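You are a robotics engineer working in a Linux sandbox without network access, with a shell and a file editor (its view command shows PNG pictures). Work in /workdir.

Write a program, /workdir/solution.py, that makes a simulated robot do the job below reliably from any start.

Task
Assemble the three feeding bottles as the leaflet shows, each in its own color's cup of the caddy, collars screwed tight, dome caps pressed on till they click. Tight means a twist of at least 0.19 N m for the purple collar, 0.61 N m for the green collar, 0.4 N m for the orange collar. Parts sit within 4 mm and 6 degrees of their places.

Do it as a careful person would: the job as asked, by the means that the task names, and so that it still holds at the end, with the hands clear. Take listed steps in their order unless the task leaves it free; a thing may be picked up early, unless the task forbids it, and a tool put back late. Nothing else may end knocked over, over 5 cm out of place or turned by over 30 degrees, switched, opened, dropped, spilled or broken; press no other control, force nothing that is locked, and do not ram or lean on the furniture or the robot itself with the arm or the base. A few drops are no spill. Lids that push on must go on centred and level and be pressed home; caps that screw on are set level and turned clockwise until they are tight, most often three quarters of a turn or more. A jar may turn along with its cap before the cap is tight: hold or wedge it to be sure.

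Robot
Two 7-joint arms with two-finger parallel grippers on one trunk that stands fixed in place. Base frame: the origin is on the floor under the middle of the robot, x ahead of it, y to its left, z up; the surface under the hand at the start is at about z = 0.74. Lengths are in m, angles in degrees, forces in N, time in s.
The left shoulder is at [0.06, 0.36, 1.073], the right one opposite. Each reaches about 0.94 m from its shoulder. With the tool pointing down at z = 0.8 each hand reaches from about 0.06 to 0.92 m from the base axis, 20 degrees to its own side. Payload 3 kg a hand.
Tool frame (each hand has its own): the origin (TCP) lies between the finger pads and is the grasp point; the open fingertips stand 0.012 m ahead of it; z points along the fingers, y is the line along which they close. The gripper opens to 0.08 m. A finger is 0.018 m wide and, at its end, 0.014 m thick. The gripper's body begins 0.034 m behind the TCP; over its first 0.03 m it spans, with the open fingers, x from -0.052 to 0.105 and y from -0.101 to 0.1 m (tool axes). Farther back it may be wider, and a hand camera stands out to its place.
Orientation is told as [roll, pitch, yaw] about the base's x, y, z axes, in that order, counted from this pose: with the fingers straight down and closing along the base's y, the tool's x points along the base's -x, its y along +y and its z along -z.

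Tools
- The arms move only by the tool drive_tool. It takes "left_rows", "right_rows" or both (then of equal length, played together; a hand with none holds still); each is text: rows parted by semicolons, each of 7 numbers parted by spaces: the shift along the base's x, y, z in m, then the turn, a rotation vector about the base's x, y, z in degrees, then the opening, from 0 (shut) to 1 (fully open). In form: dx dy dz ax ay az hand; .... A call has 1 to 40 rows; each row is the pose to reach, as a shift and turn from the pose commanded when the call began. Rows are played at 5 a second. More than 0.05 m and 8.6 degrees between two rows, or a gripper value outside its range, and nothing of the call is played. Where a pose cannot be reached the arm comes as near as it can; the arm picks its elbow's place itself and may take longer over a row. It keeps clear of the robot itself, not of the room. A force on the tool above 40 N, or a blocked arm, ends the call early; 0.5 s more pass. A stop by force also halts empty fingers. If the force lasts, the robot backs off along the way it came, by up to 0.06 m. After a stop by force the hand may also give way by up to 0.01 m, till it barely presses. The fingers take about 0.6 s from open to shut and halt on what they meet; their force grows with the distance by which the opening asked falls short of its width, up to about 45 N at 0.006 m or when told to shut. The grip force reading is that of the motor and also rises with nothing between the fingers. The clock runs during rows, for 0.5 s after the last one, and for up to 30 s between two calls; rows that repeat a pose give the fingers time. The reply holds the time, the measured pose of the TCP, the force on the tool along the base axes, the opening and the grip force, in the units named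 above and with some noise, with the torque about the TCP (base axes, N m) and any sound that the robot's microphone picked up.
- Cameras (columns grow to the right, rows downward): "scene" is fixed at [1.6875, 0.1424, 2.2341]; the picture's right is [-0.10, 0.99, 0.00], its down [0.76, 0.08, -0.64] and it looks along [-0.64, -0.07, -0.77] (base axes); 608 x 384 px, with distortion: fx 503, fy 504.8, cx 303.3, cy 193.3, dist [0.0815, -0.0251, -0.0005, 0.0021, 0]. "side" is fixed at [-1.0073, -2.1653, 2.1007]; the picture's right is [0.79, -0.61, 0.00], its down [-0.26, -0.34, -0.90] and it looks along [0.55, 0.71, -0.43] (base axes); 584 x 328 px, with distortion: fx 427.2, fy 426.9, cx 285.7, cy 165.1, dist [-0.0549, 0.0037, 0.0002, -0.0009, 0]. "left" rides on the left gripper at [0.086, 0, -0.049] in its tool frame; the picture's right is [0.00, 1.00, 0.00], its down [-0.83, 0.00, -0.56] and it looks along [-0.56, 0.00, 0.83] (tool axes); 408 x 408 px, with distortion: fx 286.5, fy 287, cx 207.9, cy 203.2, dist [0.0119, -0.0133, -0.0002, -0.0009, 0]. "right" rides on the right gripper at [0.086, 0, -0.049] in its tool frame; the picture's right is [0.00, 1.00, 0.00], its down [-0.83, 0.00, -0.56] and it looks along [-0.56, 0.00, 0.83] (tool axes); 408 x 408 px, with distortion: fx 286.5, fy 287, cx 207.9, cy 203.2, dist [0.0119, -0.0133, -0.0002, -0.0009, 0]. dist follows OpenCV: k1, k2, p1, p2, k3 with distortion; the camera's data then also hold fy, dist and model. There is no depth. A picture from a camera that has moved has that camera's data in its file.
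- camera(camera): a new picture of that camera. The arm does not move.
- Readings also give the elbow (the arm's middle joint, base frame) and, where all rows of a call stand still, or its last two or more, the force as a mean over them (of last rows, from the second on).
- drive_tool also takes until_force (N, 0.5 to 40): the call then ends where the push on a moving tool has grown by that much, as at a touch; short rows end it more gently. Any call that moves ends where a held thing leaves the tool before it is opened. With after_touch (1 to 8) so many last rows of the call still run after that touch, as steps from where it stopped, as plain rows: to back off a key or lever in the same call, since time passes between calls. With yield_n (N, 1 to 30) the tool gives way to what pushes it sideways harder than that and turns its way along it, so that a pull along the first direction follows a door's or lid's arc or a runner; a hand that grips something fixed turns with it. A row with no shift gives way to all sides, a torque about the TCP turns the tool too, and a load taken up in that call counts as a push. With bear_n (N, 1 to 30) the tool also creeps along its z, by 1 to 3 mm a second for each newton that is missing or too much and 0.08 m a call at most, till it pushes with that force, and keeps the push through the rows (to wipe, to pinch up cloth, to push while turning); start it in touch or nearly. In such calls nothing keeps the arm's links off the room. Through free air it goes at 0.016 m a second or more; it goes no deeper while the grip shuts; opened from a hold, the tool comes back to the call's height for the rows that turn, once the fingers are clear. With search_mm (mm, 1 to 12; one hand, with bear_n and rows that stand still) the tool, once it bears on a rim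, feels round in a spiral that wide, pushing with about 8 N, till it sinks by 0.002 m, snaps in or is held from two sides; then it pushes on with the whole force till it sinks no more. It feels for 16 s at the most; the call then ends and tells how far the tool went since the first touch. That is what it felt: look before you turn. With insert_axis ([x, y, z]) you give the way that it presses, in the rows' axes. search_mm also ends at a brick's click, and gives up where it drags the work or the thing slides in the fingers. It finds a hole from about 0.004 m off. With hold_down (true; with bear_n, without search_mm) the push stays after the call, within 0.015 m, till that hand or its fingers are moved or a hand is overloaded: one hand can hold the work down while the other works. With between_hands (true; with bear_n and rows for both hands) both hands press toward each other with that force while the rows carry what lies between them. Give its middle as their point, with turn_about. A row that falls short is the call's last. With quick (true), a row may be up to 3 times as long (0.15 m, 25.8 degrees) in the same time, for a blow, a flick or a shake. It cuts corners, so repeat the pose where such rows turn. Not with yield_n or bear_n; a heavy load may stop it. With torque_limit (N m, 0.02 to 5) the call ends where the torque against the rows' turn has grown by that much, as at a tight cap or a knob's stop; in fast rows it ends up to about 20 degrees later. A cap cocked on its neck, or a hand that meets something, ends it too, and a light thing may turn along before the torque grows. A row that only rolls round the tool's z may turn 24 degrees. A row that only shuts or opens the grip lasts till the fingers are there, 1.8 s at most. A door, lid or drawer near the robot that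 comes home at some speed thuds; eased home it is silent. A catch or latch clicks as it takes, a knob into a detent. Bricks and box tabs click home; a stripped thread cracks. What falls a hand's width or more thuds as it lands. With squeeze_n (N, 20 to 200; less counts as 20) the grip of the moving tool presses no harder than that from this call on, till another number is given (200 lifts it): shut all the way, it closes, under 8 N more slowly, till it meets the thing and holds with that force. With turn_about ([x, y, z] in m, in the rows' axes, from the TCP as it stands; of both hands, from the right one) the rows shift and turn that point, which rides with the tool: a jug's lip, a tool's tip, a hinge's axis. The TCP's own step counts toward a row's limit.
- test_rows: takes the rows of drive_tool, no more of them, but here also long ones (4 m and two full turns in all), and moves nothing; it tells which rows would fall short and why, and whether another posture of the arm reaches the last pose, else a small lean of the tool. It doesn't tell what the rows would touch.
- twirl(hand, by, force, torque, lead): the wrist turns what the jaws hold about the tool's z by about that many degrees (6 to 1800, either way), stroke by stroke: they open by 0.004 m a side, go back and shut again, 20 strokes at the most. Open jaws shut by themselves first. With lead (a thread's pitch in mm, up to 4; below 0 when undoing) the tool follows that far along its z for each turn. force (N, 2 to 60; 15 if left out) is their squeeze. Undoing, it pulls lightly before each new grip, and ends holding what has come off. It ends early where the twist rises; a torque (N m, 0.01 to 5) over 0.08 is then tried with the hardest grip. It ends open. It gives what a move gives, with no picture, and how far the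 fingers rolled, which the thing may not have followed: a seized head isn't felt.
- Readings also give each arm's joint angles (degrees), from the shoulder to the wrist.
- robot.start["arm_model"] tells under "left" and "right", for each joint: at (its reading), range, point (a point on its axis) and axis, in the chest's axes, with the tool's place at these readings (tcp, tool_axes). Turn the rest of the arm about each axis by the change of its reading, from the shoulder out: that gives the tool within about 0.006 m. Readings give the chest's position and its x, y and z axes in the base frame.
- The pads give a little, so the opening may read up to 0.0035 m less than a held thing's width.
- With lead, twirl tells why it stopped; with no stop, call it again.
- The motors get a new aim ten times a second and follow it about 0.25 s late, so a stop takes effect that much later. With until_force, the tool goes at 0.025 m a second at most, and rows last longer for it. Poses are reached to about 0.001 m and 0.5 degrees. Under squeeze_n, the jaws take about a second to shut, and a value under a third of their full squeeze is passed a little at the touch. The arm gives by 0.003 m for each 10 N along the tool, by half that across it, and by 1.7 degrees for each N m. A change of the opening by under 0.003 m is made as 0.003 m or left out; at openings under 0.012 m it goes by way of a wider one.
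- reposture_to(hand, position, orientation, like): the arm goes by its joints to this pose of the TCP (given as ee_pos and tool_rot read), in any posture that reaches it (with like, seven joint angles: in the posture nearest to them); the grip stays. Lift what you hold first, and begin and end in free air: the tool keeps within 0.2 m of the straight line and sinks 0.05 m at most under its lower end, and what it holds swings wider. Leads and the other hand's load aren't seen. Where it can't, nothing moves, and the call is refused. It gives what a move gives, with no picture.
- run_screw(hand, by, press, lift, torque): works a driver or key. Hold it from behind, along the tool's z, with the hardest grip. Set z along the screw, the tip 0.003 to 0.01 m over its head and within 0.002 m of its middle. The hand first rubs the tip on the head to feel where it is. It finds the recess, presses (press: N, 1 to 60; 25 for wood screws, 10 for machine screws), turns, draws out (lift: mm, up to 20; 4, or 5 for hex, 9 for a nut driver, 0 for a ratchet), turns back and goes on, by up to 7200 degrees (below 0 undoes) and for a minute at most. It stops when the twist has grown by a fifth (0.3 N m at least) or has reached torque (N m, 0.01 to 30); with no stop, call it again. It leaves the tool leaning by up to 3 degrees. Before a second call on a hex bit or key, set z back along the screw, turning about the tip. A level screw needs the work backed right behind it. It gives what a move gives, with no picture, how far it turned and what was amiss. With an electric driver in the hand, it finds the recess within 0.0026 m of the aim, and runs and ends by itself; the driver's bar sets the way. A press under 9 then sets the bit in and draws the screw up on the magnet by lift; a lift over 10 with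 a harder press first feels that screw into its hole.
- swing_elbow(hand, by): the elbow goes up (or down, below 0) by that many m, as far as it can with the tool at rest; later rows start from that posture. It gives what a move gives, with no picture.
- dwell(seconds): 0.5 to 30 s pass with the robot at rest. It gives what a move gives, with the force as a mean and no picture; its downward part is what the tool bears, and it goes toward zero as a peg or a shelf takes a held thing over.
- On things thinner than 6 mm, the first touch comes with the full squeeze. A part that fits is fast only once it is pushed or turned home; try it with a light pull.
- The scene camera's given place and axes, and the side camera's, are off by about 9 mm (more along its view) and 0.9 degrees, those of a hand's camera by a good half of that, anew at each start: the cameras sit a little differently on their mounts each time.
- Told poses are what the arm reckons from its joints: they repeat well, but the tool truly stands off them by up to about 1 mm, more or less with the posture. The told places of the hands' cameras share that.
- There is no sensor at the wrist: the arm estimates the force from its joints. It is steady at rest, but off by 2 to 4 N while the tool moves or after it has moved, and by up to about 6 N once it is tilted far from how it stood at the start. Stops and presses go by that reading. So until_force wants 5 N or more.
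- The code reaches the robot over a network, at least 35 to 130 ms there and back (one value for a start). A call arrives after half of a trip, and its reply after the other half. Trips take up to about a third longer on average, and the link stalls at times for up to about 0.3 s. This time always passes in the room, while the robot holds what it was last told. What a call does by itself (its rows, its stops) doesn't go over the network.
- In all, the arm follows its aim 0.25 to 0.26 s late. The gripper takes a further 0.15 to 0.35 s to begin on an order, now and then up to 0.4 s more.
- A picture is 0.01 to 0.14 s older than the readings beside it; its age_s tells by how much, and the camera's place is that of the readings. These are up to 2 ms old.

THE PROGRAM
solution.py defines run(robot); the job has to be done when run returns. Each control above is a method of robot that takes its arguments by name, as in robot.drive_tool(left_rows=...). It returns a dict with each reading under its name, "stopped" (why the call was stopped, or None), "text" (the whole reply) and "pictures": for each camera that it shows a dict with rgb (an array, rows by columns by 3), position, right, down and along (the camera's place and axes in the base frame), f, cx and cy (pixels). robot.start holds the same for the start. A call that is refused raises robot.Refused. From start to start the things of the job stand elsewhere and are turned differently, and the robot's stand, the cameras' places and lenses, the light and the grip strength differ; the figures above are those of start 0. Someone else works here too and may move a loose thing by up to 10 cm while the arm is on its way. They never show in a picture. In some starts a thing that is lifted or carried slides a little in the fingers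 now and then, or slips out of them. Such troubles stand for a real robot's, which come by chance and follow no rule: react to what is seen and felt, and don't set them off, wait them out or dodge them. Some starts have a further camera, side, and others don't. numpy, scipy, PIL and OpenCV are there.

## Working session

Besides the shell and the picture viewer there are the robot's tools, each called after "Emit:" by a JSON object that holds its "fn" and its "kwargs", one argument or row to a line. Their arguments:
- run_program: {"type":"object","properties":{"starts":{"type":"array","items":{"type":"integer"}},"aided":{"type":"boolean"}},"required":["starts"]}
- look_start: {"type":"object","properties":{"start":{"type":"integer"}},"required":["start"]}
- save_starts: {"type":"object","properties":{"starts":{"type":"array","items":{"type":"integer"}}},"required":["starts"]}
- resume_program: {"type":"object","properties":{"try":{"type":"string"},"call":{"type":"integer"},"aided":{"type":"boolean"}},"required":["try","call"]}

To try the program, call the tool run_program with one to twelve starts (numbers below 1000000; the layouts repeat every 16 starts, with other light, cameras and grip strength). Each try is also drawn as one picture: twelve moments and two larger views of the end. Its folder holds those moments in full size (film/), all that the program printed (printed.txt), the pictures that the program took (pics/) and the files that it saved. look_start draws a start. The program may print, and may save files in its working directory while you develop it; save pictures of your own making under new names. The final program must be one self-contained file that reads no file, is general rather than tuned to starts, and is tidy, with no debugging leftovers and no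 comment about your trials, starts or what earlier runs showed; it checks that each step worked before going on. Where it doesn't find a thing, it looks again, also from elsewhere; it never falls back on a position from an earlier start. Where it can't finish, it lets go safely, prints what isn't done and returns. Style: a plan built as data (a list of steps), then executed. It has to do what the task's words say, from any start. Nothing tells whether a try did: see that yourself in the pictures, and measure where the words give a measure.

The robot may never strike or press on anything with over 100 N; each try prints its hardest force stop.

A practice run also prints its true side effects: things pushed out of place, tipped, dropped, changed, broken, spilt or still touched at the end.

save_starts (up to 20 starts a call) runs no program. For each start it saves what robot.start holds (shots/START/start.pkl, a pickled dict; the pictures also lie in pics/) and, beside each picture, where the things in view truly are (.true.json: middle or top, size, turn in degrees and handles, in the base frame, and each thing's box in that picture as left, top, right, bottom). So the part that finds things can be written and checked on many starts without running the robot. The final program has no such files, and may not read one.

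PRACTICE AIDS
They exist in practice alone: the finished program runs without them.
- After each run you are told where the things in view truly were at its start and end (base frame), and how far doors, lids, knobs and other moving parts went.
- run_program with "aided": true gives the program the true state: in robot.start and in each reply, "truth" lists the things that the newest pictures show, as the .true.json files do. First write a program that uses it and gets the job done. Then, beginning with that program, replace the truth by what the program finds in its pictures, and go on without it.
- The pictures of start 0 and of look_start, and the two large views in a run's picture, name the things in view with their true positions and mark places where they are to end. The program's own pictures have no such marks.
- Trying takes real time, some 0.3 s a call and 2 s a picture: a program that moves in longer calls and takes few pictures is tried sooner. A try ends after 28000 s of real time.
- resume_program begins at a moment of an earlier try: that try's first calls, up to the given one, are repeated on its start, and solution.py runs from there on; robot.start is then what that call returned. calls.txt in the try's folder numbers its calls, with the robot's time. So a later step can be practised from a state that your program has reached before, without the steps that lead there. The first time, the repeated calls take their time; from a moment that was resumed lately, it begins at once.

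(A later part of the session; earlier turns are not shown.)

```bash
cd /workdir/dev; cat src/30_view.py src/40_find.py src/50_space.py
```

```text
# ------------------------------------------------------------------------ the pictures

HUES = {'purple': (272.0, 42.0), 'green': (132.0, 52.0), 'orange': (30.0, 38.0)}
TABLE_HUE, TABLE_RGB = (213.0, 16.0), np.array([0.30, 0.42, 0.57], np.float32)


def ramp(values, low, high):
    return np.clip((values - low) / (high - low), 0.0, 1.0)


def hue_match(hsv, hue, spread):
    return ramp(np.abs((hsv[..., 0] - hue + 180.0) % 360.0 - 180.0), spread + 6.0, spread - 6.0)


def sample(image, pixels):
    return map_coordinates(image, [pixels[..., 1], pixels[..., 0]], order=1, mode='nearest')


class View:
    """A picture of a hand camera, with maps of how much each pixel has of each colour."""

    def __init__(self, picture, arm):
        self.arm, self.tool = arm, (arm.pos, arm.axes, arm.width)
        self.told_eye = np.array(picture['position'], float)
        self.told_axes = np.array([picture[key] for key in ('right', 'down', 'along')], float)
        self.focal = np.array([picture['f'], picture.get('fy', picture['f'])], float)
        self.centre = np.array([picture['cx'], picture['cy']], float)
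        self.lens = np.array(picture.get('dist', np.zeros(5)), float)
        rgb = cv2.GaussianBlur(np.asarray(picture['rgb'], np.float32) / 255, (0, 0), 0.7)
        self.size = np.array(rgb.shape[1::-1])
        hsv = cv2.cvtColor(rgb, cv2.COLOR_RGB2HSV)
        blue = (hue_match(hsv, *TABLE_HUE) > 0.5) & (hsv[..., 1] > 0.25) & (hsv[..., 2] > 0.15)
        if blue.mean() > 0.1:
            gains = TABLE_RGB / np.median(rgb[blue], axis=0)
            rgb = rgb * np.sqrt(gains / gains.mean())
            hsv = cv2.cvtColor(rgb, cv2.COLOR_RGB2HSV)
        self.rgb, self.saturation = rgb, hsv[..., 1]
        vivid = ramp(hsv[..., 1], 0.10, 0.32) * ramp(hsv[..., 1] * hsv[..., 2], 0.015, 0.05)
        self.tint = {colour: vivid * hue_match(hsv, *HUES[colour]) for colour in COLOURS}
        self.tint['orange'] *= ramp(hsv[..., 1], 0.10, 0.45)
        self.table = vivid * hue_match(hsv, *TABLE_HUE)
        self.remount()

    def remount(self):
        """Apply what is known of how the camera really sits on its hand."""
        self.eye, self.axes = self.mounted(self.arm.mount)
        self.fingers = self.finger_mask()

    def mounted(self, mount):
        return (self.told_eye + mount[:3] @ self.told_axes,
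                Rotation.from_rotvec(mount[3:]).as_matrix() @ self.told_axes)

    def finger_mask(self):
        pos, axes, width = self.tool
        mask = np.zeros(self.size[::-1], np.uint8)
        for side in (-1, 1):
            corners = [(x, side * (width / 2 + y), z) for x in (-0.011, 0.011)
                       for y, z in ((-0.001, 0.013), (0.016, 0.013), (-0.001, -0.007),
                                    (0.010, -0.034), (0.032, -0.034))]
            pixels = self.project(pos + np.array(corners) @ axes.T)
            cv2.fillConvexPoly(mask, cv2.convexHull(pixels.astype(np.int32)), 1)
        return mask

    def project(self, points):
        local = (points - self.eye) @ self.axes.T
        flat = np.clip(local[..., :2] / np.maximum(local[..., 2:], 1e-4), -1.2, 1.2)
        x, y = flat[..., 0], flat[..., 1]
        k1, k2, p1, p2, k3 = self.lens
        r2 = x * x + y * y
        scale = 1 + r2 * (k1 + r2 * (k2 + r2 * k3))
        bent = np.stack([x * scale + 2 * p1 * x * y + p2 * (r2 + 2 * x * x),
                         y * scale + 2 * p2 * x * y + p1 * (r2 + 2 * y * y)], axis=-1)
        return bent * self.focal + self.centre

    def on_level(self, pixel, z):
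        """The point at height z that a pixel shows."""
        flat = cv2.undistortPoints(((pixel - self.centre) / self.focal).reshape(1, 1, 2),
                                   np.eye(3), self.lens)
        ray = np.append(flat.ravel(), 1.0) @ self.axes
        return self.eye + ray * (z - self.eye[2]) / min(ray[2], -0.05)

    def shows(self, pixels, border=4):
        inside = np.all((pixels >= border) & (pixels < self.size - border), axis=-1)
        return inside & (sample(self.fingers, pixels) == 0)

    def cover(self, things):
        """A mask of the pixels that the things take up, with a margin."""
        mask = np.zeros(self.size[::-1], np.uint8)
        for thing in things:
            spokes = np.array([heading(angle)[:2] for angle in range(0, 360, 20)]) @ crosswise(thing.axis)
            points = np.vstack([thing.at(z) + (r + 0.004) * spokes for r, z in thing.shape.profile])
            pixels = self.project(points).astype(np.int32)
            cv2.fillConvexPoly(mask, cv2.convexHull(pixels), 1)
        return cv2.dilate(mask, np.ones((5, 5), np.uint8))

    def edges(self, thing, others=()):
        """The open part of a thing's outline: points, their pixels, outward pixel normals."""
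        points, tangents, ways = thing.outline(self.eye)
        pixels = self.project(points)
        keep = self.shows(pixels)
        reach = np.linalg.norm(points - self.eye, axis=1)[:, None]
        rays = (points - self.eye) / reach
        silhouette = (ways @ thing.axis < 0.5)[:, None] if thing.shape.sleeve else True
        for other in others:
            way = other.at(other.shape.height / 2) - self.eye
            if other is not thing and np.linalg.norm(np.cross(way, unit(thing.middle - self.eye))) < 0.13:
                depths = (rays @ way)[:, None] + np.linspace(-0.06, 0.06, 31)
                hits = other.contains(self.eye + depths[..., None] * rays[:, None], 0.001)
                blends = silhouette if other.colour == thing.colour and not other.shape.sleeve else False
                keep &= ~(hits & (blends | (depths < reach - 0.003))).any(axis=1)
        points, tangents, ways, pixels = points[keep], tangents[keep], ways[keep], pixels[keep]
        normals = unit(self.project(points + 1e-4 * tangents) - pixels)[:, ::-1] * [1, -1]
        outward = np.sum((self.project(points + 1e-4 * ways) - pixels) * normals, axis=1)
        return points, pixels, normals * np.where(outward < 0, -1.0, 1.0)[:, None]

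    def step(self, colour, pixels, normals):
        """How much more of the colour lies just inside the pixels than just outside."""
        tint = self.tint[colour]
        return sample(tint, pixels - 2.2 * normals) - sample(tint, pixels + 2.2 * normals)

    def offsets(self, colour, pixels, normals):
        """How far out along each normal the sharpest change lies, and how much that counts."""
        places = np.arange(-4.0, 4.01, 0.5)
        line = pixels[:, None] + places[:, None] * normals[:, None]
        shades = np.sqrt(np.stack([sample(self.rgb[..., k], line) for k in range(3)], axis=-1))
        change = shades[:, 2:] - shades[:, :-2]
        change = np.linalg.norm(change - 0.7 * change.mean(axis=-1, keepdims=True), axis=-1)
        peak, rows = change[:, 1:-1].argmax(axis=1) + 1, np.arange(len(pixels))
        before, top, after = (change[rows, peak + k] for k in (-1, 0, 1))
        shift = np.clip((before - after) / np.minimum(2 * (before - 2 * top + after), -1e-9), -1, 1)
        offsets = places[peak + 1] + 0.5 * shift
        steps = self.step(colour, pixels + offsets[:, None] * normals, normals)
        return offsets, ramp(steps, 0.1, 0.5) * (top >= np.maximum(before, after))


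@dataclass
class Freedom:
    """A way in which a fit may move a thing: along a direction, or round it at a pivot."""
    direction: np.ndarray
    span: float
    pivot: np.ndarray = None

    def speed(self, points):
        if self.pivot is None:
            return np.broadcast_to(self.direction, points.shape)
        return np.cross(self.direction, points - self.pivot) * math.radians(1.0)

    def apply(self, thing, amount):
        if self.pivot is None:
            thing.base = thing.base + amount * self.direction
        else:
            turn = Rotation.from_rotvec(amount * self.direction, degrees=True).as_matrix()
            thing.base, thing.axis = self.pivot + turn @ (thing.base - self.pivot), turn @ thing.axis


def sliding(span):
    return [Freedom(direction, span) for direction in np.eye(3)[:2]]


def shifting(thing, span):
    """The ways in which a thing on the table may be elsewhere than it is thought to be."""
    return sliding(span) + [Freedom(UP, 15.0, thing.middle)] * (10.0 < thing.lean < 170.0)


def fit(things, views, freedoms, others=(), rounds=3, riders=()):
    """Move things as one body till their outlines match the views. Returns the match."""
    def outlines():
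        found = []
        for thing, view in itertools.product(things, views):
            points, pixels, normals = view.edges(thing, others)
            if len(points) >= 8:
                speeds = np.stack([view.project(points + 1e-3 * way.span * way.speed(points))
                                   for way in freedoms], axis=-1)
                found.append((thing.colour, view, pixels, normals,
                              1e3 * (speeds - pixels[..., None])))
        return found

    def shift(shares):
        for thing, (way, share) in itertools.product({*things, *riders}, zip(freedoms, shares)):
            way.apply(thing, share * way.span)

    found = outlines()
    if found:
        reach = np.max([np.linalg.norm(speeds, axis=1).mean(axis=0) for *_, speeds in found], 0)
        most = int(6000 ** (1 / len(freedoms)) // 2)
        counts = np.minimum(np.ceil(reach / 2.0), most).astype(int)
        grid = np.stack(np.meshgrid(*(np.arange(-n, n + 1) / max(n, 1) for n in counts)), -1)
        grid = grid.reshape(-1, len(freedoms))
        match = sum(view.step(colour, pixels[::2] + np.einsum('nik,gk->gni', speeds[::2], grid),
                              normals[::2]).sum(axis=1)
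                    for colour, view, pixels, normals, speeds in found)
        shift(grid[np.argmax(match * (1 - 0.03 * np.sum(grid ** 2, axis=1)))])
        found = outlines()
    for _ in range(rounds):
        if not found:
            break
        slopes = np.vstack([np.einsum('ni,nik->nk', normals, speeds)
                            for *_, normals, speeds in found])
        offsets, trust = np.hstack([view.offsets(colour, pixels, normals)
                                    for colour, view, pixels, normals, _ in found])
        shares = np.zeros(len(freedoms))
        for _ in range(4):
            weighted = slopes.T * trust / (1 + (offsets - slopes @ shares) ** 2)
            shares = np.linalg.solve(weighted @ slopes + 4 * np.eye(len(shares)), weighted @ offsets)
        shift(shares)
        found = outlines()
    steps = [view.step(colour, pixels, normals) for colour, view, pixels, normals, _ in found]
    score = float(np.sum(np.hstack(steps + [[]]))) / max(sum(map(len, steps)), 25)
    for thing in things:
        thing.score = score
    return score


# ------------------------------------------------------------------ finding the things

AREA = np.array([[0.20, -0.80], [1.12, 0.80]])
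GOOD_FIT, FAIR_FIT = 0.45, 0.3
PALE_BELOW = {'purple': 0.46, 'green': 0.46, 'orange': 0.65}


def spots(view, colour, known=()):
    """The middles of the patches of a colour that are about the size of a part."""
    mask = (view.tint[colour] > 0.5).astype(np.uint8)
    mask[view.cover(thing for thing in known if thing.colour == colour) > 0] = 0
    mask = cv2.morphologyEx(mask, cv2.MORPH_OPEN, np.ones((2, 2), np.uint8))
    _, _, stats, middles = cv2.connectedComponentsWithStats(mask)
    for area, pixel in zip(stats[1:, cv2.CC_STAT_AREA], middles[1:]):
        point = view.on_level(pixel, TABLE + 0.02)
        size = math.sqrt(area) * ((point - view.eye) @ view.axes[2]) / view.focal[0]
        if 0.018 < size < 0.10 and np.all((point[:2] > AREA[0]) & (point[:2] < AREA[1])):
            yield pixel


def on_table(view, thing):
    """The share of a thing's outline that has the table beside it."""
    _, pixels, normals = view.edges(thing)
    return float(np.mean(sample(view.table, pixels + 4.0 * normals))) if len(pixels) else 0.0


def right_shade(view, thing):
    """Near 1 if a collar looks deep in colour, or a dome or nipple pale; else less."""
    _, pixels, _ = view.edges(thing)
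    inner = (pixels + view.project(thing.middle)) / 2
    inner = inner[sample(view.tint[thing.colour], inner) > 0.4]
    if thing.kind not in ('nipple', 'collar', 'dome') or thing.fallen or len(inner) == 0:
        return 1.0
    excess = np.median(sample(view.saturation, inner)) - PALE_BELOW[thing.colour]
    return float(1.0 - 0.4 * ramp(-excess if thing.kind == 'collar' else excess, -0.02, 0.06))


def standing_at(view, pixel, kind, colour):
    """The upright thing that would show the middle of its colour at this pixel."""
    thing, = posed(kind, colour, np.zeros(3), (0,))
    middle = view.on_level(pixel, thing.middle[2])
    if thing.shape.sleeve:
        middle += 0.02 * heading(bearing(middle - view.eye))
    thing.base = thing.base + middle - thing.middle
    return thing


def sightings(thing, views, span, others=()):
    """The thing as each view that shows enough of it places it, with that view."""
    found = []
    for view in views:
        if len(view.edges(thing, others)[0]) >= 0.5 * max(len(thing.outline(view.eye)[0]), 50):
            seen = thing.copy()
            fit([seen], [view], shifting(seen, span), others, rounds=2)
            seen.score *= right_shade(view, seen)
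            found.append((seen, view))
    return found


def apart(one, other):
    return np.linalg.norm((one.middle - other.middle)[:2])


def confirm(thing, views, span, others=()):
    """Place and score a thing by all the views that show it."""
    seen = [copy for copy, _ in sightings(thing, views, span, others)]
    scores = sorted((copy.score for copy in seen), reverse=True)[:max(2, math.ceil(0.7 * len(seen)))]
    thing.score = (sum(scores) + 0.15) / (len(scores) + 0.5)
    if seen:
        weights = np.array([max(copy.score, 0.01) ** 4 for copy in seen])
        middle = np.average([copy.middle for copy in seen], axis=0, weights=weights)
        thing.base = thing.base + middle - thing.middle
    return thing


def candidates(views, wanted):
    """Upright things of the wanted sorts, the best supported first."""
    guesses = []
    for view, (kind, colour) in itertools.product(views, sorted(set(wanted))):
        for pixel in spots(view, colour):
            guess = standing_at(view, pixel, kind, colour)
            fit([guess], [view], sliding(0.014), rounds=1)
            guess.score *= right_shade(view, guess)
            if guess.score > GOOD_FIT and (kind == 'cup' or on_table(view, guess) > 0.2):
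                guesses.append(guess)
    found = []
    for guess in sorted(guesses, key=lambda thing: -thing.score):
        if not any(thing.sort == guess.sort and apart(thing, guess) < 0.02 for thing in found):
            found.append(confirm(guess, views, 0.02))
    return sorted(found, key=lambda thing: -thing.score)


def traces(views, colour, known, ground):
    """Points where the views agree on colour that no known thing explains, the surest first."""
    heights = np.arange(0.01, 0.16, 0.01)
    points = (ground.cells[ground.top][:, None] + np.outer(heights, UP)).reshape(-1, 3)
    points = points[ground.distance(points) > 0.01]
    votes = 3.0 * (TABLE - points[:, 2])
    for view in views:
        pixels = view.project(points)
        alike = view.cover(thing for thing in known if thing.colour == colour)
        tint = sample(view.tint[colour] * (alike == 0), pixels) > 0.4
        behind = points + (points - view.eye) * (points[:, 2:] - TABLE) / (view.eye[2] - points[:, 2:])
        votes += view.shows(pixels) * np.where(tint, 0.2 + 0.8 * ground.holds(behind),
                                               sample(view.cover(known), pixels) - 1.0)
    while votes.max() > 0.8:
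        away = np.linalg.norm(points - points[votes.argmax()], axis=1)
        yield points[(away < 0.05) & (votes > 0.65 * votes.max())].mean(axis=0)
        votes[away < 0.06] = 0.0


def how_it_lies(kind, colour, point, views, others):
    """The part near a point in the attitude that explains the views best."""
    def best_of(options, freedoms):
        for span, turn, keep in ((0.016, 0.0, 6), (0.008, 16.0, 2), (0.003, 5.0, 1)):
            for option in options:
                fit([option], views, freedoms(option, span, turn), others, rounds=2)
            options = sorted(options, key=lambda option: -option.score)[:keep]
        return options[0]

    def floating(thing, span, turn):
        return ([Freedom(way, span) for way in np.eye(3)]
                + [Freedom(way, turn, thing.middle) for way in crosswise(thing.axis) if turn])

    sleeve = KINDS[kind].sleeve
    best = best_of(list(posed(kind, colour, point, (0, *KINDS[kind].leans))),
                   lambda thing, span, turn: shifting(thing, span))
    if best.score < 0.75:
        leans = range(0, 91 if sleeve else 181, 30)
        propped = best_of([best.copy(), *posed(kind, colour, point, leans, False)], floating)
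        if propped.score > best.score + 0.08:
            best = propped
    if sleeve:
        flipped = Thing(kind, colour, best.at(2 * best.shape.middle), -best.axis, best.score)
        ends = [thing for thing in (best, flipped) if thing.bounds[0] > TABLE - 0.006]
        best = max(ends or [best], key=lambda thing: neck_contrast(thing, views))
    return best


def neck_contrast(bottle, views):
    """How plainly the views show the sides of a bottle's shoulder and neck."""
    radii, heights = np.array(bottle.shape.profile).T
    levels = np.linspace(0.086, 0.104, 10)
    middles, radii = bottle.base + np.outer(levels, bottle.axis), np.interp(levels, heights, radii)
    steps = []
    for view, side in itertools.product(views, (-1, 1)):
        across = side * unit(np.cross(bottle.axis, middles - view.eye))
        inner, outer = (view.project(middles + (radii[:, None] + by) * across) for by in (-0.003, 0.003))
        change = [sample(view.rgb[..., k], inner) - sample(view.rgb[..., k], outer) for k in range(3)]
        steps += list(np.linalg.norm(change, axis=0)[view.shows(inner) & view.shows(outer)])
    return np.median(steps or [0.0])


def pick_cups(found):
    """The three cups in a row that the candidates support best, or None."""
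    cups = [[thing for thing in found if thing.sort == ('cup', colour)] for colour in COLOURS]
    rows = [row for row in itertools.product(*cups)
            if abs(apart(row[0], row[2]) - 2 * CUP_PITCH) < 0.02
            and np.linalg.norm(row[0].base + row[2].base - 2 * row[1].base) < 0.03]
    return list(max(rows, key=lambda row: sum(cup.score for cup in row))) if rows else None


def line_up(cups):
    """Put the cups exactly in a row, at their true distance."""
    middle = np.mean([cup.base for cup in cups], axis=0)
    along = unit(cups[2].base - cups[0].base)
    for k, cup in enumerate(cups):
        cup.base = middle + (k - 1) * CUP_PITCH * along


def pick_parts(found, wanted, taken):
    """The best candidates for the wanted sorts, one to a place, and the sorts that are left."""
    wanted, picked = list(wanted), []
    for thing in found:
        if (thing.sort in wanted and thing.score > GOOD_FIT
                and all(apart(thing, other) > 0.035 for other in [*picked, *taken])):
            wanted.remove(thing.sort)
            picked.append(thing)
    return picked, wanted


def calibrate(arms, views, things):
    """Find how each camera sits on its hand, so that all views agree on the things' places."""
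    for span in (0.018, 0.005):
        rays = [(k, view, unit(view.axes @ (seen.middle - view.eye)))
                for k, thing in enumerate(things)
                for seen, view in sightings(thing, views, span, things[:k] + things[k + 1:])
                if seen.score > 0.55]
        middles = np.array([thing.middle for thing in things])

        def unpack(values):
            shifts = np.pad(values[6 * len(arms):].reshape(-1, 2), ((0, 0), (0, 1)))
            return dict(zip(arms, values[:6 * len(arms)].reshape(-1, 6))), shifts

        def misses(values):
            mounts, shifts = unpack(values)
            frames = {view: view.mounted(mounts[view.arm]) for view in views}
            errors = [values[:6 * len(arms)] / 0.012, shifts.ravel() / 0.05]
            for k, view, ray in rays:
                local = frames[view][1] @ (middles[k] + shifts[k] - frames[view][0])
                errors.append((local - ray * (local @ ray))[:2] / (0.002 * local[2]))
            return np.hstack(errors)

        first = np.hstack([arm.mount for arm in arms] + [np.zeros(2 * len(things))])
        mounts, shifts = unpack(least_squares(misses, first, loss='soft_l1', x_scale=0.01,
                                              max_nfev=25).x)
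        for arm in arms:
            arm.mount = mounts[arm]
        for thing, shift in zip(things, shifts):
            thing.base = thing.base + shift
        for view in views:
            view.remount()


# --------------------------------------------------------------------- room to move in

CAMERA = np.array([0.086, 0.0, -0.049])
CELL = 0.01
PLATE = np.array([0.13, 0.043])
LEAFLET_SLOPE, LEAFLET_HEIGHT = 2.0, 0.28


def slab(xs, ys, zs):
    """Points all over a level rectangle at the first z, and round its edge at the others."""
    x, y = np.meshgrid(*(np.linspace(*ends, math.ceil(np.ptp(ends) / 0.012) + 1)
                         for ends in (xs, ys)))
    edge = np.isin(x, xs) | np.isin(y, ys)
    return np.vstack([np.stack([x, y, np.full_like(x, z)], axis=-1)[edge | (z == zs[0])]
                      for z in zs])


PALM = np.vstack([slab((-0.032, 0.032), (-0.102, 0.102), (-0.034, -0.06, -0.09)),
                  slab((-0.053, -0.032), (-0.022, 0.022), (-0.034, -0.06, -0.09)),
                  slab((0.032, 0.106), (-0.024, 0.024), (-0.034, -0.055, -0.08))])
FINGER = np.array([(x, y, z) for x in (-0.01, 0.0, 0.01)
                   for z, inner, outer in ((0.012, 0.0, 0.015), (0.003, 0.0, 0.015),
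                                           (-0.006, 0.0, 0.016), (-0.02, 0.008, 0.024),
                                           (-0.034, 0.012, 0.029))
                   for y in (inner, (inner + outer) / 2, outer)])


def hand_points(width):
    finger = FINGER + [0.0, width / 2, 0.0]
    return np.vstack([finger, finger * [1, -1, 1], PALM])


def arm_balls(arm, pose, width):
    """Middles and radii of balls that cover the hand, the wrist and the forearm."""
    hand = hand_points(width)
    column = np.outer([0.13, 0.17, WRIST_BACK], [0.0, 0.0, -1.0])
    wrist = arm.wrist(pose)
    forearm = wrist + np.outer(np.arange(0.0, 0.3, 0.04), unit(arm.shoulder - wrist))
    middles = np.vstack([pose[:3] + np.vstack([hand, column]) @ tool_axes(*pose[3:]).T, forearm])
    return middles, np.where(np.arange(len(middles)) < len(hand), 0.0, 0.056)


def hand_depth(pitch):
    """How far the hand reaches below the TCP."""
    return -np.min(hand_points(0.0) @ tool_axes(0.0, pitch)[2])


def as_carried(load, pitch):
    """A held thing as it stands to the TCP at this pitch and no yaw."""
    (thing, offset, axis), axes = load, tool_axes(0.0, pitch)
    return Thing(thing.kind, thing.colour, axes @ offset, axes @ axis)


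def upright_pitch(load):
    pitch = math.degrees(math.atan2(load[2][0], -load[2][2]))
    return 0.0 if abs(pitch) < 2.0 else pitch


def best_release(load):
    """The lean left, the pitch and the TCP's height for putting a load down most upright."""
    options = []
    for pitch in (np.clip(upright_pitch(load), -65.0, 65.0), *np.arange(-65.0, 66.0, 2.5)):
        thing = as_carried(load, pitch)
        height = -thing.bounds[0]
        fall = max(0.0, hand_depth(pitch) + 0.002 - height) if abs(pitch) > 20.0 else 0.0
        if fall < 0.005:
            topples = thing.shape.sleeve and thing.lean > 6.0
            cost = 90.0 + abs(thing.lean - 90.0) if topples else thing.lean
            options.append((cost + 700.0 * fall, pitch, height + fall))
    return min(options)


def plate_distance(cups, points):
    along = unit(cups[2].base - cups[0].base)
    local = np.abs((points - cups[1].base) @ np.array([along, np.cross(UP, along)]).T) - PLATE
    gaps = np.concatenate([local, points[..., 2:] - cups[1].base[2]], axis=-1)
    return np.linalg.norm(np.maximum(gaps, 0.0), axis=-1) + np.minimum(gaps.max(axis=-1), 0.0)


class Ground:
    """Where the table is, and where the leaflet's stand begins, as the views show it."""

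    def __init__(self, views, cups, things):
        self.xs, self.ys = (np.arange(low, high, CELL) for low, high in AREA.T)
        self.cells = np.stack(np.meshgrid(self.xs, self.ys, [TABLE], indexing='ij'), -1)[:, :, 0]
        self.top = plate_distance(cups, self.cells) < 0.012
        for view in views:
            pixels = view.project(self.cells)
            self.top |= view.shows(pixels) & (sample(view.table, pixels) > 0.5)
        for thing in things:
            self.top |= thing.distance(self.cells) < 0.012
        self.top = cv2.morphologyEx(self.top.astype(np.uint8), cv2.MORPH_CLOSE, np.ones((5, 5))) > 0
        covered = sum(np.pad(self.top, ((0, 14), (0, 0)))[k:k + len(self.xs)] for k in range(14)) == 0
        covered[self.xs < 0.6], covered[-1] = False, True
        foot = self.xs[covered.argmax(axis=0)] - CELL / 2
        self.foot = np.min([np.roll(foot, k) for k in (-1, 0, 1)], axis=0)

    def distance(self, points):
        """How far each point is from the table and the leaflet."""
        height = points[..., 2] - TABLE
        ahead = np.interp(points[..., 1], self.ys, self.foot) - points[..., 0]
        leaflet = np.maximum(0.9 * (ahead + height / LEAFLET_SLOPE), height - LEAFLET_HEIGHT)
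        return np.minimum(leaflet, height + 0.008)

    def holds(self, points):
        """Whether there is table under each point."""
        return sample(self.top.T.astype(float), (points[..., :2] - AREA[0]) / CELL) > 0.9

    def open_to(self, eye, point):
        """Whether the table lies all round the point, with the leaflet not before it."""
        around = point + 0.03 * np.array([heading(way) for way in range(0, 360, 45)])
        ray = np.linspace(point + 0.02 * UP, eye, 40)
        return self.holds(around).all() and np.min(self.distance(ray)) > 0.02

    def inland(self):
        """Points of the table that lie well away from its edges and from the leaflet."""
        inside = cv2.erode(self.top.astype(np.uint8), np.ones((13, 13), np.uint8), borderValue=0)
        return self.cells[::2, ::2][inside[::2, ::2] > 0]
```

```bash
cd /workdir/dev; sed -n 1,480p src/60_job.py
```

```text
# ----------------------------------------------------------------------------- the job

TIGHT = {'purple': 0.19, 'green': 0.61, 'orange': 0.40}
TIGHT_MARGIN = 0.35
THREAD_PITCH = 0.0035
THREAD_RISE = 0.0055          # how much higher a collar lies before it is screwed down
COLLAR_GRIP_Z = TABLE + 0.1255
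GENTLE, FIRM = 20, 200
TURNING_PITCHES = (-30.0, -25.0, -15.0, 0.0, 15.0, 30.0, 40.0, 45.0, 50.0, 55.0)
NUDGES = ((0.0018, 0), (0.0018, 60), (0.0018, -60), (0.0034, 0), (0.0018, 120), (0.0018, -120),
          (0.0018, 180))
SURVEY = ((0.40, 0.33, 1.14, 0.0), (0.62, 0.30, 1.12, -90.0), (0.62, 0.18, 1.12, 80.0))
SECOND_SURVEY = ((0.42, 0.26, 1.12, 75.0), (0.58, 0.22, 1.10, 0.0), (0.76, 0.36, 1.08, -130.0),
                 (0.42, 0.40, 1.12, -90.0))
CLOSE_LOOK_Z = TABLE + 0.15
PARK = (0.35, 0.50, 1.10, 0.0)
PARK_JOINTS = np.array([-26.0, -43.0, 0.0, 153.0, 0.0, 70.0, -26.0])
STATION = (0.52, 0.05, 1.10, 0.0)


def mirrored(arm, place):
    """A place given for the left arm, as a pose of this arm."""
    x, y, z, yaw = place
    return pose_at((x, arm.sign * y), z, arm.sign * yaw)


class Job:
    """What is known of the things on the table, and the steps that assemble them."""

    def __init__(self, robot):
        self.robot = robot
        self.mover = Mover(robot)
        self.arms = self.mover.arms
        self.cups, self.loose, self.ground, self.views = None, [], None, []
        self.done = set()         # the steps that hold, as (action, arguments...)
        self.failed = []          # grasps that came to nothing
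        self.surprises = []       # points where a view has differed from what was known
        self.strangers = []       # what may stand there, until everything is looked for anew
        self.stacks = {colour: {} for colour in COLOURS}
        self.missing = [seated(kind, colour, UP).sort for kind in PARTS for colour in COLOURS]

    # ---- what is where

    def cup(self, colour):
        return self.cups[COLOURS.index(colour)]

    def on_caddy(self):
        return self.cups + [thing for stack in self.stacks.values() for thing in stack.values()]

    def things(self, but=()):
        return [thing for thing in self.on_caddy() + self.loose + self.strangers if thing not in but]

    def lose(self, thing):
        self.loose.remove(thing)
        self.missing.append(thing.sort)

    def gap(self, points, but=(), things=None):
        """How far each point is from everything but the named things."""
        middle, span = points.mean(axis=0), np.linalg.norm(np.ptp(points, axis=0))
        near = [thing for thing in (self.things(but) if things is None else things)
                if np.linalg.norm(thing.middle - middle) < span + 0.1]
        return np.min([self.ground.distance(points), plate_distance(self.cups, points) + 0.002,
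                       *(thing.distance(points) for thing in near)], axis=0)

    def clearance(self, arm, pose, width, but=(), things=None):
        middles, radii = arm_balls(arm, pose, width)
        return float(np.min(self.gap(middles, but, things) - radii))

    def allowed(self, arm, pose):
        """Within the arm's reach, and well away from the other arm at rest."""
        rest = mirrored(self.mover.other(arm), PARK)
        return arm.reaches(pose) and np.linalg.norm((pose - rest)[:2]) > 0.30

    # ---- looking

    def look(self, arm):
        self.carry(arm)
        return View(self.robot.camera(camera=arm.side)['pictures'][arm.side], arm)

    def differences(self, view):
        """Points where the view lacks a known part, or shows one that is not known."""
        things = self.things()
        for thing in self.loose:
            _, pixels, normals = view.edges(thing, things)
            end_on = thing.shape.sleeve and abs(unit(view.eye - thing.middle) @ thing.axis) > 0.9
            if (not end_on and len(pixels) > 0.5 * max(len(thing.outline(view.eye)[0]), 50)
                    and np.mean(sample(view.tint[thing.colour], pixels - 4.0 * normals)) < 0.1):
                yield thing.middle
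        for colour in COLOURS:
            for pixel in spots(view, colour, things):
                if self.ground.open_to(view.eye, view.on_level(pixel, TABLE)):
                    yield view.on_level(pixel, TABLE + 0.03)

    def expect_no_change(self, view):
        points = [point for point in self.differences(view)
                  if all(np.linalg.norm(point - old) > 0.03 for old in self.surprises)]
        self.surprises += points
        self.strangers += [Thing('bottle', 'green', np.array([*point[:2], TABLE])) for point in points]
        if points:
            raise Setback('something on the table has been moved')

    def look_round(self, places):
        """Views of the whole table from both hands, which end parked."""
        views = []
        for arm in self.arms:
            self.rise(arm, 1.08)
        for place in places:
            self.mover.move_all({arm: mirrored(arm, place) for arm in self.arms}, hold=1)
            views += [self.look(arm) for arm in self.arms]
        self.mover.move_all({arm: mirrored(arm, PARK) for arm in self.arms})
        for arm in self.arms:
            self.park(arm)
        return views

    def look_about(self, arm, point, z):
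        """Views of what is at a point, from three sides."""
        pose, views = arm.drawn_in(pose_at(point, z, 0.0)), []
        while self.ground.distance(pose[:3]) < 0.115:
            pose[0] -= 0.01
        yaws = arm.azimuth(pose) + arm.sign * np.array([-25.0, -130.0, 80.0])
        self.travel(arm, pose_at(pose, z, yaws[0]))
        for yaw in yaws:
            self.mover.spin(arm, yaw, hold=3)
            views.append(self.look(arm))
        return views

    def survey(self):
        """Find the caddy, the parts and the free table."""
        views = []
        for places in (SURVEY, SECOND_SURVEY):
            views += self.look_round(places)
            found = candidates(views, self.missing + [('cup', colour) for colour in COLOURS])
            cups = pick_cups(found)
            parts, missing = pick_parts(found, self.missing, cups or [])
            if cups and not missing:
                break
        if not cups:
            raise Setback('the caddy is not to be seen')
        calibrate(self.arms, views, cups + parts)
        line_up(cups)
        self.cups, self.loose, self.missing, self.views = cups, parts, missing, views
        self.ground = Ground(views, cups, parts)

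    def align_cameras(self):
        """Calibrate both cameras with views from as low as the hands may go."""
        views = list(self.views)
        for arm in self.arms:
            def cost(thing):
                pose = pose_at(thing.base, CLOSE_LOOK_Z, 0.0)
                return (abs(arm.slack(pose) - 0.15) - 0.3 * (thing.kind == 'bottle')
                        + (arm.slack(pose) < 0.03 or not self.allowed(arm, pose))
                        + (self.ground.distance(pose[:3]) < 0.13))

            views += self.look_about(arm, min(self.things(), key=cost).base, CLOSE_LOOK_Z)
        calibrate(self.arms, views, self.things())
        line_up(self.cups)
        for view in views[len(self.views):]:
            self.expect_no_change(view)

    def take_stock(self):
        """Look for everything anew, and closely at each part that is not where it was."""
        views, self.strangers = [], []
        for places in (SURVEY, SECOND_SURVEY):
            views += self.look_round(places)
            caddy = self.find_caddy(views)
            for thing in list(self.loose):
                if not self.still_there(thing, views, GOOD_FIT + 0.1):
                    self.lose(thing)
            for colour, stack in self.stacks.items():
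                while (caddy and 0 < len(stack) < 3
                       and not self.still_there(stack[PARTS[len(stack) - 1]], views, FAIR_FIT)):
                    kind, thing = stack.popitem()
                    self.missing.append(thing.sort)
                    self.done.discard(('seat', kind, colour))
            for colour in COLOURS:
                self.search(views, colour)
            if caddy and not self.missing:
                return
        if not caddy:
            raise Setback('the caddy is not to be seen')

    def still_there(self, thing, views, least):
        seen = confirm(thing.copy(), views, 0.01, self.things([thing]))
        return seen.score >= least and apart(seen, thing) < 0.006

    def lacks(self, colour):
        return sorted({kind for kind, tint in self.missing if tint == colour})

    def search(self, views, colour):
        """Examine the traces of a colour till no part of it is missing, or too many are false."""
        tried, misses = [], 0
        while self.lacks(colour) and misses < 2:
            point = next((trace for trace in traces(views, colour, self.things(), self.ground)
                          if all(np.linalg.norm(trace - old) > 0.04 for old in tried)), None)
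            if point is None:
                return
            tried.append(point)
            misses += not self.examine(point, colour)

    def examine(self, point, colour):
        """Look closely near a point for a missing part of this colour. True if one is there."""
        z = max(self.cruise(self.arms[0]), point[2] + 0.135)

        def ease(arm):
            pose = pose_at(point, z, arm.azimuth(point))
            return arm.slack(pose) + self.allowed(arm, arm.drawn_in(pose))

        views = self.look_about(max(self.arms, key=ease), point, z)
        known = self.things()
        near = (trace for trace in traces(views, colour, known, self.ground)
                if np.linalg.norm(trace - point) < 0.12)
        point = next(near, point)
        best = max((how_it_lies(kind, colour, point, views, known) for kind in self.lacks(colour)),
                   key=lambda thing: thing.score)
        if best.score >= GOOD_FIT:
            self.missing.remove(best.sort)
            self.loose.append(best)
        return best.score >= GOOD_FIT

    def find_again(self, thing):
        """See how a thing has come to lie."""
        self.lose(thing)
        if not self.examine(thing.middle, thing.colour) or self.loose[-1].sort != thing.sort:
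            raise Setback(f'the {thing} has rolled away')
        thing.take_place_of(self.loose.pop())
        self.loose.append(thing)

    def caddy_freedoms(self, span, turn, colour='green'):
        return sliding(span) + [Freedom(UP, turn, self.cup(colour).base)]

    def fit_caddy(self, views, span, turn, colour='green', others=()):
        """Copies of what stands on the caddy, moved as one to where the views show them."""
        copies = [thing.copy() for thing in self.on_caddy()]
        shown = [thing for thing in copies if thing.kind in ('cup', 'bottle')]
        fit(shown, views, self.caddy_freedoms(span, turn, colour), [*copies, *others],
            riders=copies)
        return copies

    def find_caddy(self, views):
        """The cups, after looking for the caddy near where it was; None if it isn't seen."""
        best = self.fit_caddy(views, 0.006, 3.0, others=self.loose)
        if best[0].score < GOOD_FIT:
            homes = [thing.copy() for thing in self.on_caddy()]
            for view, cup in itertools.product(views, homes[:3]):
                level = TABLE + (0.045 if self.stacks[cup.colour] else 0.025)
                for pixel in spots(view, cup.colour):
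                    way = (view.on_level(pixel, level) - cup.base) * [1, 1, 0]
                    if np.linalg.norm(way) < 0.15:
                        for thing, home in zip(self.on_caddy(), homes):
                            thing.base = home.base + way
                        trial = self.fit_caddy(views, 0.025, 25.0, cup.colour)
                        best = max(best, trial, key=lambda copies: copies[0].score)
            if best[0].score < GOOD_FIT:
                best = homes
                best[0].score = 0.0
        for thing, copy in zip(self.on_caddy(), best):
            thing.take_place_of(copy)
        return self.cups if best[0].score >= GOOD_FIT else None

    def sight(self, view, thing, span):
        """Update a thing's place from a view; False if it isn't there."""
        seen = thing.copy()
        if fit([seen], [view], sliding(span), self.things([thing])) < FAIR_FIT:
            return False
        thing.take_place_of(seen)
        return True

    # ---- moving

    def carry(self, arm):
        """Bring the place of what the arm holds up to date."""
        for thing, base, axis in arm.load:
            thing.base, thing.axis = arm.pos + arm.axes @ base, arm.axes @ axis
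            thing.pinch = arm.axes[:, 1] if len(arm.load) == 1 else None

    def hold(self, arm, things):
        arm.load = [(thing, (thing.base - arm.pos) @ arm.axes, thing.axis @ arm.axes)
                    for thing in things]

    def held(self, arm):
        self.carry(arm)
        return [thing for thing, _, _ in arm.load]

    def cruise(self, arm, pitch=0.0):
        """The lowest height at which hand and load pass over everything, on to this pitch."""
        tops = [thing.bounds[1] for thing in self.things(self.held(arm))]
        hang = max(max(0.02, hand_depth(turn), *(-as_carried(load, turn).bounds[0] for load in arm.load))
                   for turn in np.linspace(arm.pose[4], pitch, 5))
        return max(tops + [TABLE + 0.106]) + hang + 0.022

    def rise(self, arm, z):
        """Go straight up, and toward the shoulder only where the arm's length demands it."""
        goal = pose_at(arm.pos, z, *arm.pose[3:])
        if goal[2] > arm.pos[2] + 0.002:
            upright = arm.pose.copy()
            while upright[2] < z and arm.slack(raised(upright, 0.005)) > -0.003:
                upright[2] += 0.005
            if arm.pos[2] + 0.004 < upright[2] < z:
                self.mover.move(arm, upright)
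            self.mover.move(arm, arm.drawn_in(goal) if upright[2] < z else goal)

    def park(self, arm):
        rest = mirrored(arm, PARK)
        if np.linalg.norm(arm.pos - rest[:3]) > 0.01:
            self.rise(arm, self.cruise(arm) + 0.03)
            self.mover.raise_elbow(arm)
            self.cross(arm, rest)
        self.mover.reposture(arm, PARK_JOINTS * [arm.sign, 1, 1, 1, 1, 1, arm.sign])

    def cross(self, arm, goal):
        """Go straight to a goal high up, or round the leaflet if that is in the way."""
        arm.rebase()
        if any(self.clearance(arm, pose, JAW_SPAN, things=[]) < 0.0
               for pose in arm.line(goal, 0.02, 10.0)):
            corner = max(arm.aim, goal, key=lambda pose: pose[0]).copy()
            ys = np.linspace(arm.aim[1], goal[1], 30)
            corner[0] = min(corner[0], np.min(np.interp(ys, self.ground.ys, self.ground.foot)) - 0.04)
            self.mover.cross(arm, corner)
        self.mover.cross(arm, goal)

    def travel(self, arm, goal):
        """Park the other arm, then go up, across and down to the goal."""
        self.park(self.mover.other(arm))
        height = self.cruise(arm, goal[4])
        self.rise(arm, height)
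        self.mover.raise_elbow(arm)
        above = arm.drawn_in(pose_at(goal, max(height, goal[2]), *goal[3:]))
        self.cross(arm, above)
        if np.linalg.norm((above - goal)[:3]) > 0.001:
            self.mover.move(arm, goal, hold=1)

    def lower(self, arm, goal, force=6.0):
        """Go down to the goal, or till the hand feels something. True if it did."""
        arm.rebase()
        stop = self.mover.push(arm, goal, until_force=force)
        if stop and 'as much as was asked' not in stop:
            raise Setback(stop)
        return bool(stop)

    def come_over(self, arm, pose):
        self.travel(arm, arm.drawn_in(pose_at(pose, self.cruise(arm, pose[4]), *pose[3:])))

    def descend(self, arm, goal):
        """Go down between the things, so gently that the hand stops at what it meets."""
        if self.lower(arm, goal, force=10.0):
            raise Setback('the hand has met something')

    # ---- choosing how to take hold

    def grip_pose(self, thing, yaw, pitch):
        pose = pose_at(thing.at(thing.shape.grip), thing.at(thing.shape.grip)[2], yaw, pitch)
        return raised(pose, 0.005 * abs(math.sin(math.radians(pitch))))

    def width(self, thing, pose):
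        """The width of the thing between the fingers at this pose."""
        if abs(thing.axis @ tool_axes(*pose[3:])[:, 1]) > 0.8:
            return thing.shape.height
        return thing.shape.width_at(thing.split(pose[:3])[1])

    def opening(self, thing, pose):
        least = 2 * thing.shape.radius + 0.010 if thing.fallen else 0.0
        return float(np.clip(self.width(thing, pose) + 0.016, least, JAW_SPAN))

    def failures(self, pose):
        """How often a grasp much like this one has come to nothing."""
        return sum(np.all(np.abs(pose - other) < [0.02, 0.02, 0.02, 25.0, 6.0]) for other in self.failed)

    def best_yaw(self, arm, pose_for, width, target, but, things=None):
        """The cost and pose of the best yaw, or None: roomy, with a clear view, and near."""
        options = []
        for yaw in arm.azimuth(target.base) + arm.sign * np.arange(-220.0, 151.0, 10.0):
            pose = pose_for(yaw)
            if not self.allowed(arm, pose):
                continue
            room = self.clearance(arm, pose, width, but, things)
            if room < 0.003:
                continue
            eye = pose[:3] + 0.04 * UP + tool_axes(*pose[3:]) @ CAMERA
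            line = eye + np.outer(np.linspace(0.0, 0.75, 10), target.middle - eye)
            view = np.min(self.gap(line, but, things))
            cost = (3.0 * max(0.0, 1 - room / 0.015) + max(0.0, 1 - view / 0.025)
                    + abs(yaw - arm.azimuth(pose)) / 200.0 + 2.0 * self.failures(pose))
            options.append((cost, pose))
        return min(options, key=lambda option: option[0], default=None)

    def grasp(self, arm, thing, pitches=(0.0,), things=None):
        """The cost and pose of this arm's best grasp of an upright thing, or None."""
        options = []
        for pitch in pitches:
            option = self.best_yaw(arm, lambda yaw: self.grip_pose(thing, yaw, pitch),
                                   thing.shape.width_at(thing.shape.grip) + 0.016,
                                   thing, [thing], things)
            if option:
                options.append((option[0] + abs(pitch) / 12.0, option[1]))
        return min(options, key=lambda option: option[0], default=None)

    def any_grasp(self, thing, things=None):
        """The arm and the pose for taking a thing, with the tool leaning if need be, or None."""
        if thing.fallen:
            return self.turning_grasp(thing, things)
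        for pitches in ((0.0,), (-12.0, 12.0, -22.0, 22.0), (-28.0, 30.0, 38.0, 46.0, 54.0)):
            options = [(option[0] - arm.slack(option[1]), arm, option[1]) for arm in self.arms
                       if (option := self.grasp(arm, thing, pitches, things))]
            if options:
                return min(options, key=lambda option: option[0])[1:]
        return None

    def turning_grasp(self, thing, things):
        """The arm and the pose from which a fallen thing can be put down most upright."""
        shape, options = thing.shape, []
        if thing.lean > 160.0:
            grips = [(0.012, skew) for skew in range(0, 180, 15)]
        else:
            heights = (shape.grip, 0.07, 0.05, 0.03, 0.012) if shape.sleeve else (shape.grip,)
            grips = list(itertools.product(heights, (0, -15, 15, -30, 30)))
            grips += [] if shape.sleeve else [(shape.middle, 90)]
        for (height, skew), side, pitch in itertools.product(grips, (0, 180), TURNING_PITCHES):
            yaw = bearing(thing.axis) + side + skew
            point = thing.at(height) - 0.004 * heading(yaw) * (thing.lean > 160.0)
            lift = max(0.0, TABLE + hand_depth(pitch) + 0.003 - point[2])
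            pose = pose_at(point, point[2] + lift, yaw, pitch)
            axes = tool_axes(*pose[3:])
            if lift > 0.007 or np.min(thing.distance(pose[:3] + PALM @ axes.T)) < 0.003:
                continue
            left, last_pitch, _ = best_release((thing, (thing.base - pose[:3]) @ axes, thing.axis @ axes))
            cost = left + 500.0 * lift + (pitch ** 2 + last_pitch ** 2) / 500.0
            cost += abs(skew) / 2 * (thing.lean <= 160.0)
            for arm in self.arms:
                pose = pose_at(pose, pose[2], nearest_turn(pose[3], np.mean(arm.yaws(point))), pitch)
                if self.allowed(arm, pose):
                    room = self.clearance(arm, pose, self.opening(thing, pose), [thing], things)
                    if room > 0.002:
                        options.append((cost + 15.0 * max(0.0, 1 - room / 0.01) + 30.0 * self.failures(pose)
                                        + abs(pose[3] - np.mean(arm.yaws(point))) / 20.0, arm, pose))
        return min(options, key=lambda option: option[0])[1:] if options else None

    def serving(self, point):
        """The arms that can work upright over a cup at this point, the nearer first."""
        poses = [pose_at(point, TABLE + z, 0.0) for z in (0.105, 0.185)]
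        arms = [arm for arm in self.arms if all(self.allowed(arm, pose) for pose in poses)]
        return sorted(arms, key=lambda arm: -arm.slack(poses[0]))

    # ---- taking and putting down

    def take(self, arm, thing, pose, squeeze=GENTLE):
        """Go to a thing, look at it from high and from low, and shut the fingers on it."""
        if arm.load:
            raise Setback(f'the {arm.side} hand is not free')
        arm.opening = self.opening(thing, pose) / JAW_SPAN
        planned, plan, over = thing.base, pose, thing.bounds[1] + 0.03 - pose[2]
        self.failed.append(plan)
        self.come_over(arm, pose)
        for span in (0.012, 0.006):
            view = self.look(arm)
            seen = self.sight(view, thing, span)
            self.expect_no_change(view)
            if np.linalg.norm(thing.base - planned) > 0.008 or not (seen or span > 0.01):
                raise Setback(f'the {thing} is not where it was')
            pose = plan + [*(thing.base - planned), 0.0, 0.0]
            if span > 0.01:
                self.descend(arm, raised(pose, over))
            self.mover.settle(arm, raised(pose, over))
        if self.lower(arm, pose) and arm.pos[2] > pose[2] + 0.003:
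            raise Setback(f'the fingers met something on their way to the {thing}')
        self.shut(arm, thing, squeeze)
        skew = thing.axis @ arm.axes[:, 1]
        if thing.fallen and abs(skew) < 0.8:
            height = thing.split(arm.pos)[1]
            point, thing.axis = thing.at(height), unit(thing.axis - skew * arm.axes[:, 1])
            thing.base = point - height * thing.axis
        self.hold(arm, [thing])
        self.failed.pop()

    def shut(self, arm, thing, squeeze):
        width = self.width(thing, arm.pose) * (1.0 - thing.shape.give)
        self.mover.jaws(arm, 0.0, squeeze_n=squeeze)
        if abs(arm.width - width) > (0.016 if thing.fallen else 0.0045):
            raise Setback(f'the fingers do not hold the {thing}')
```

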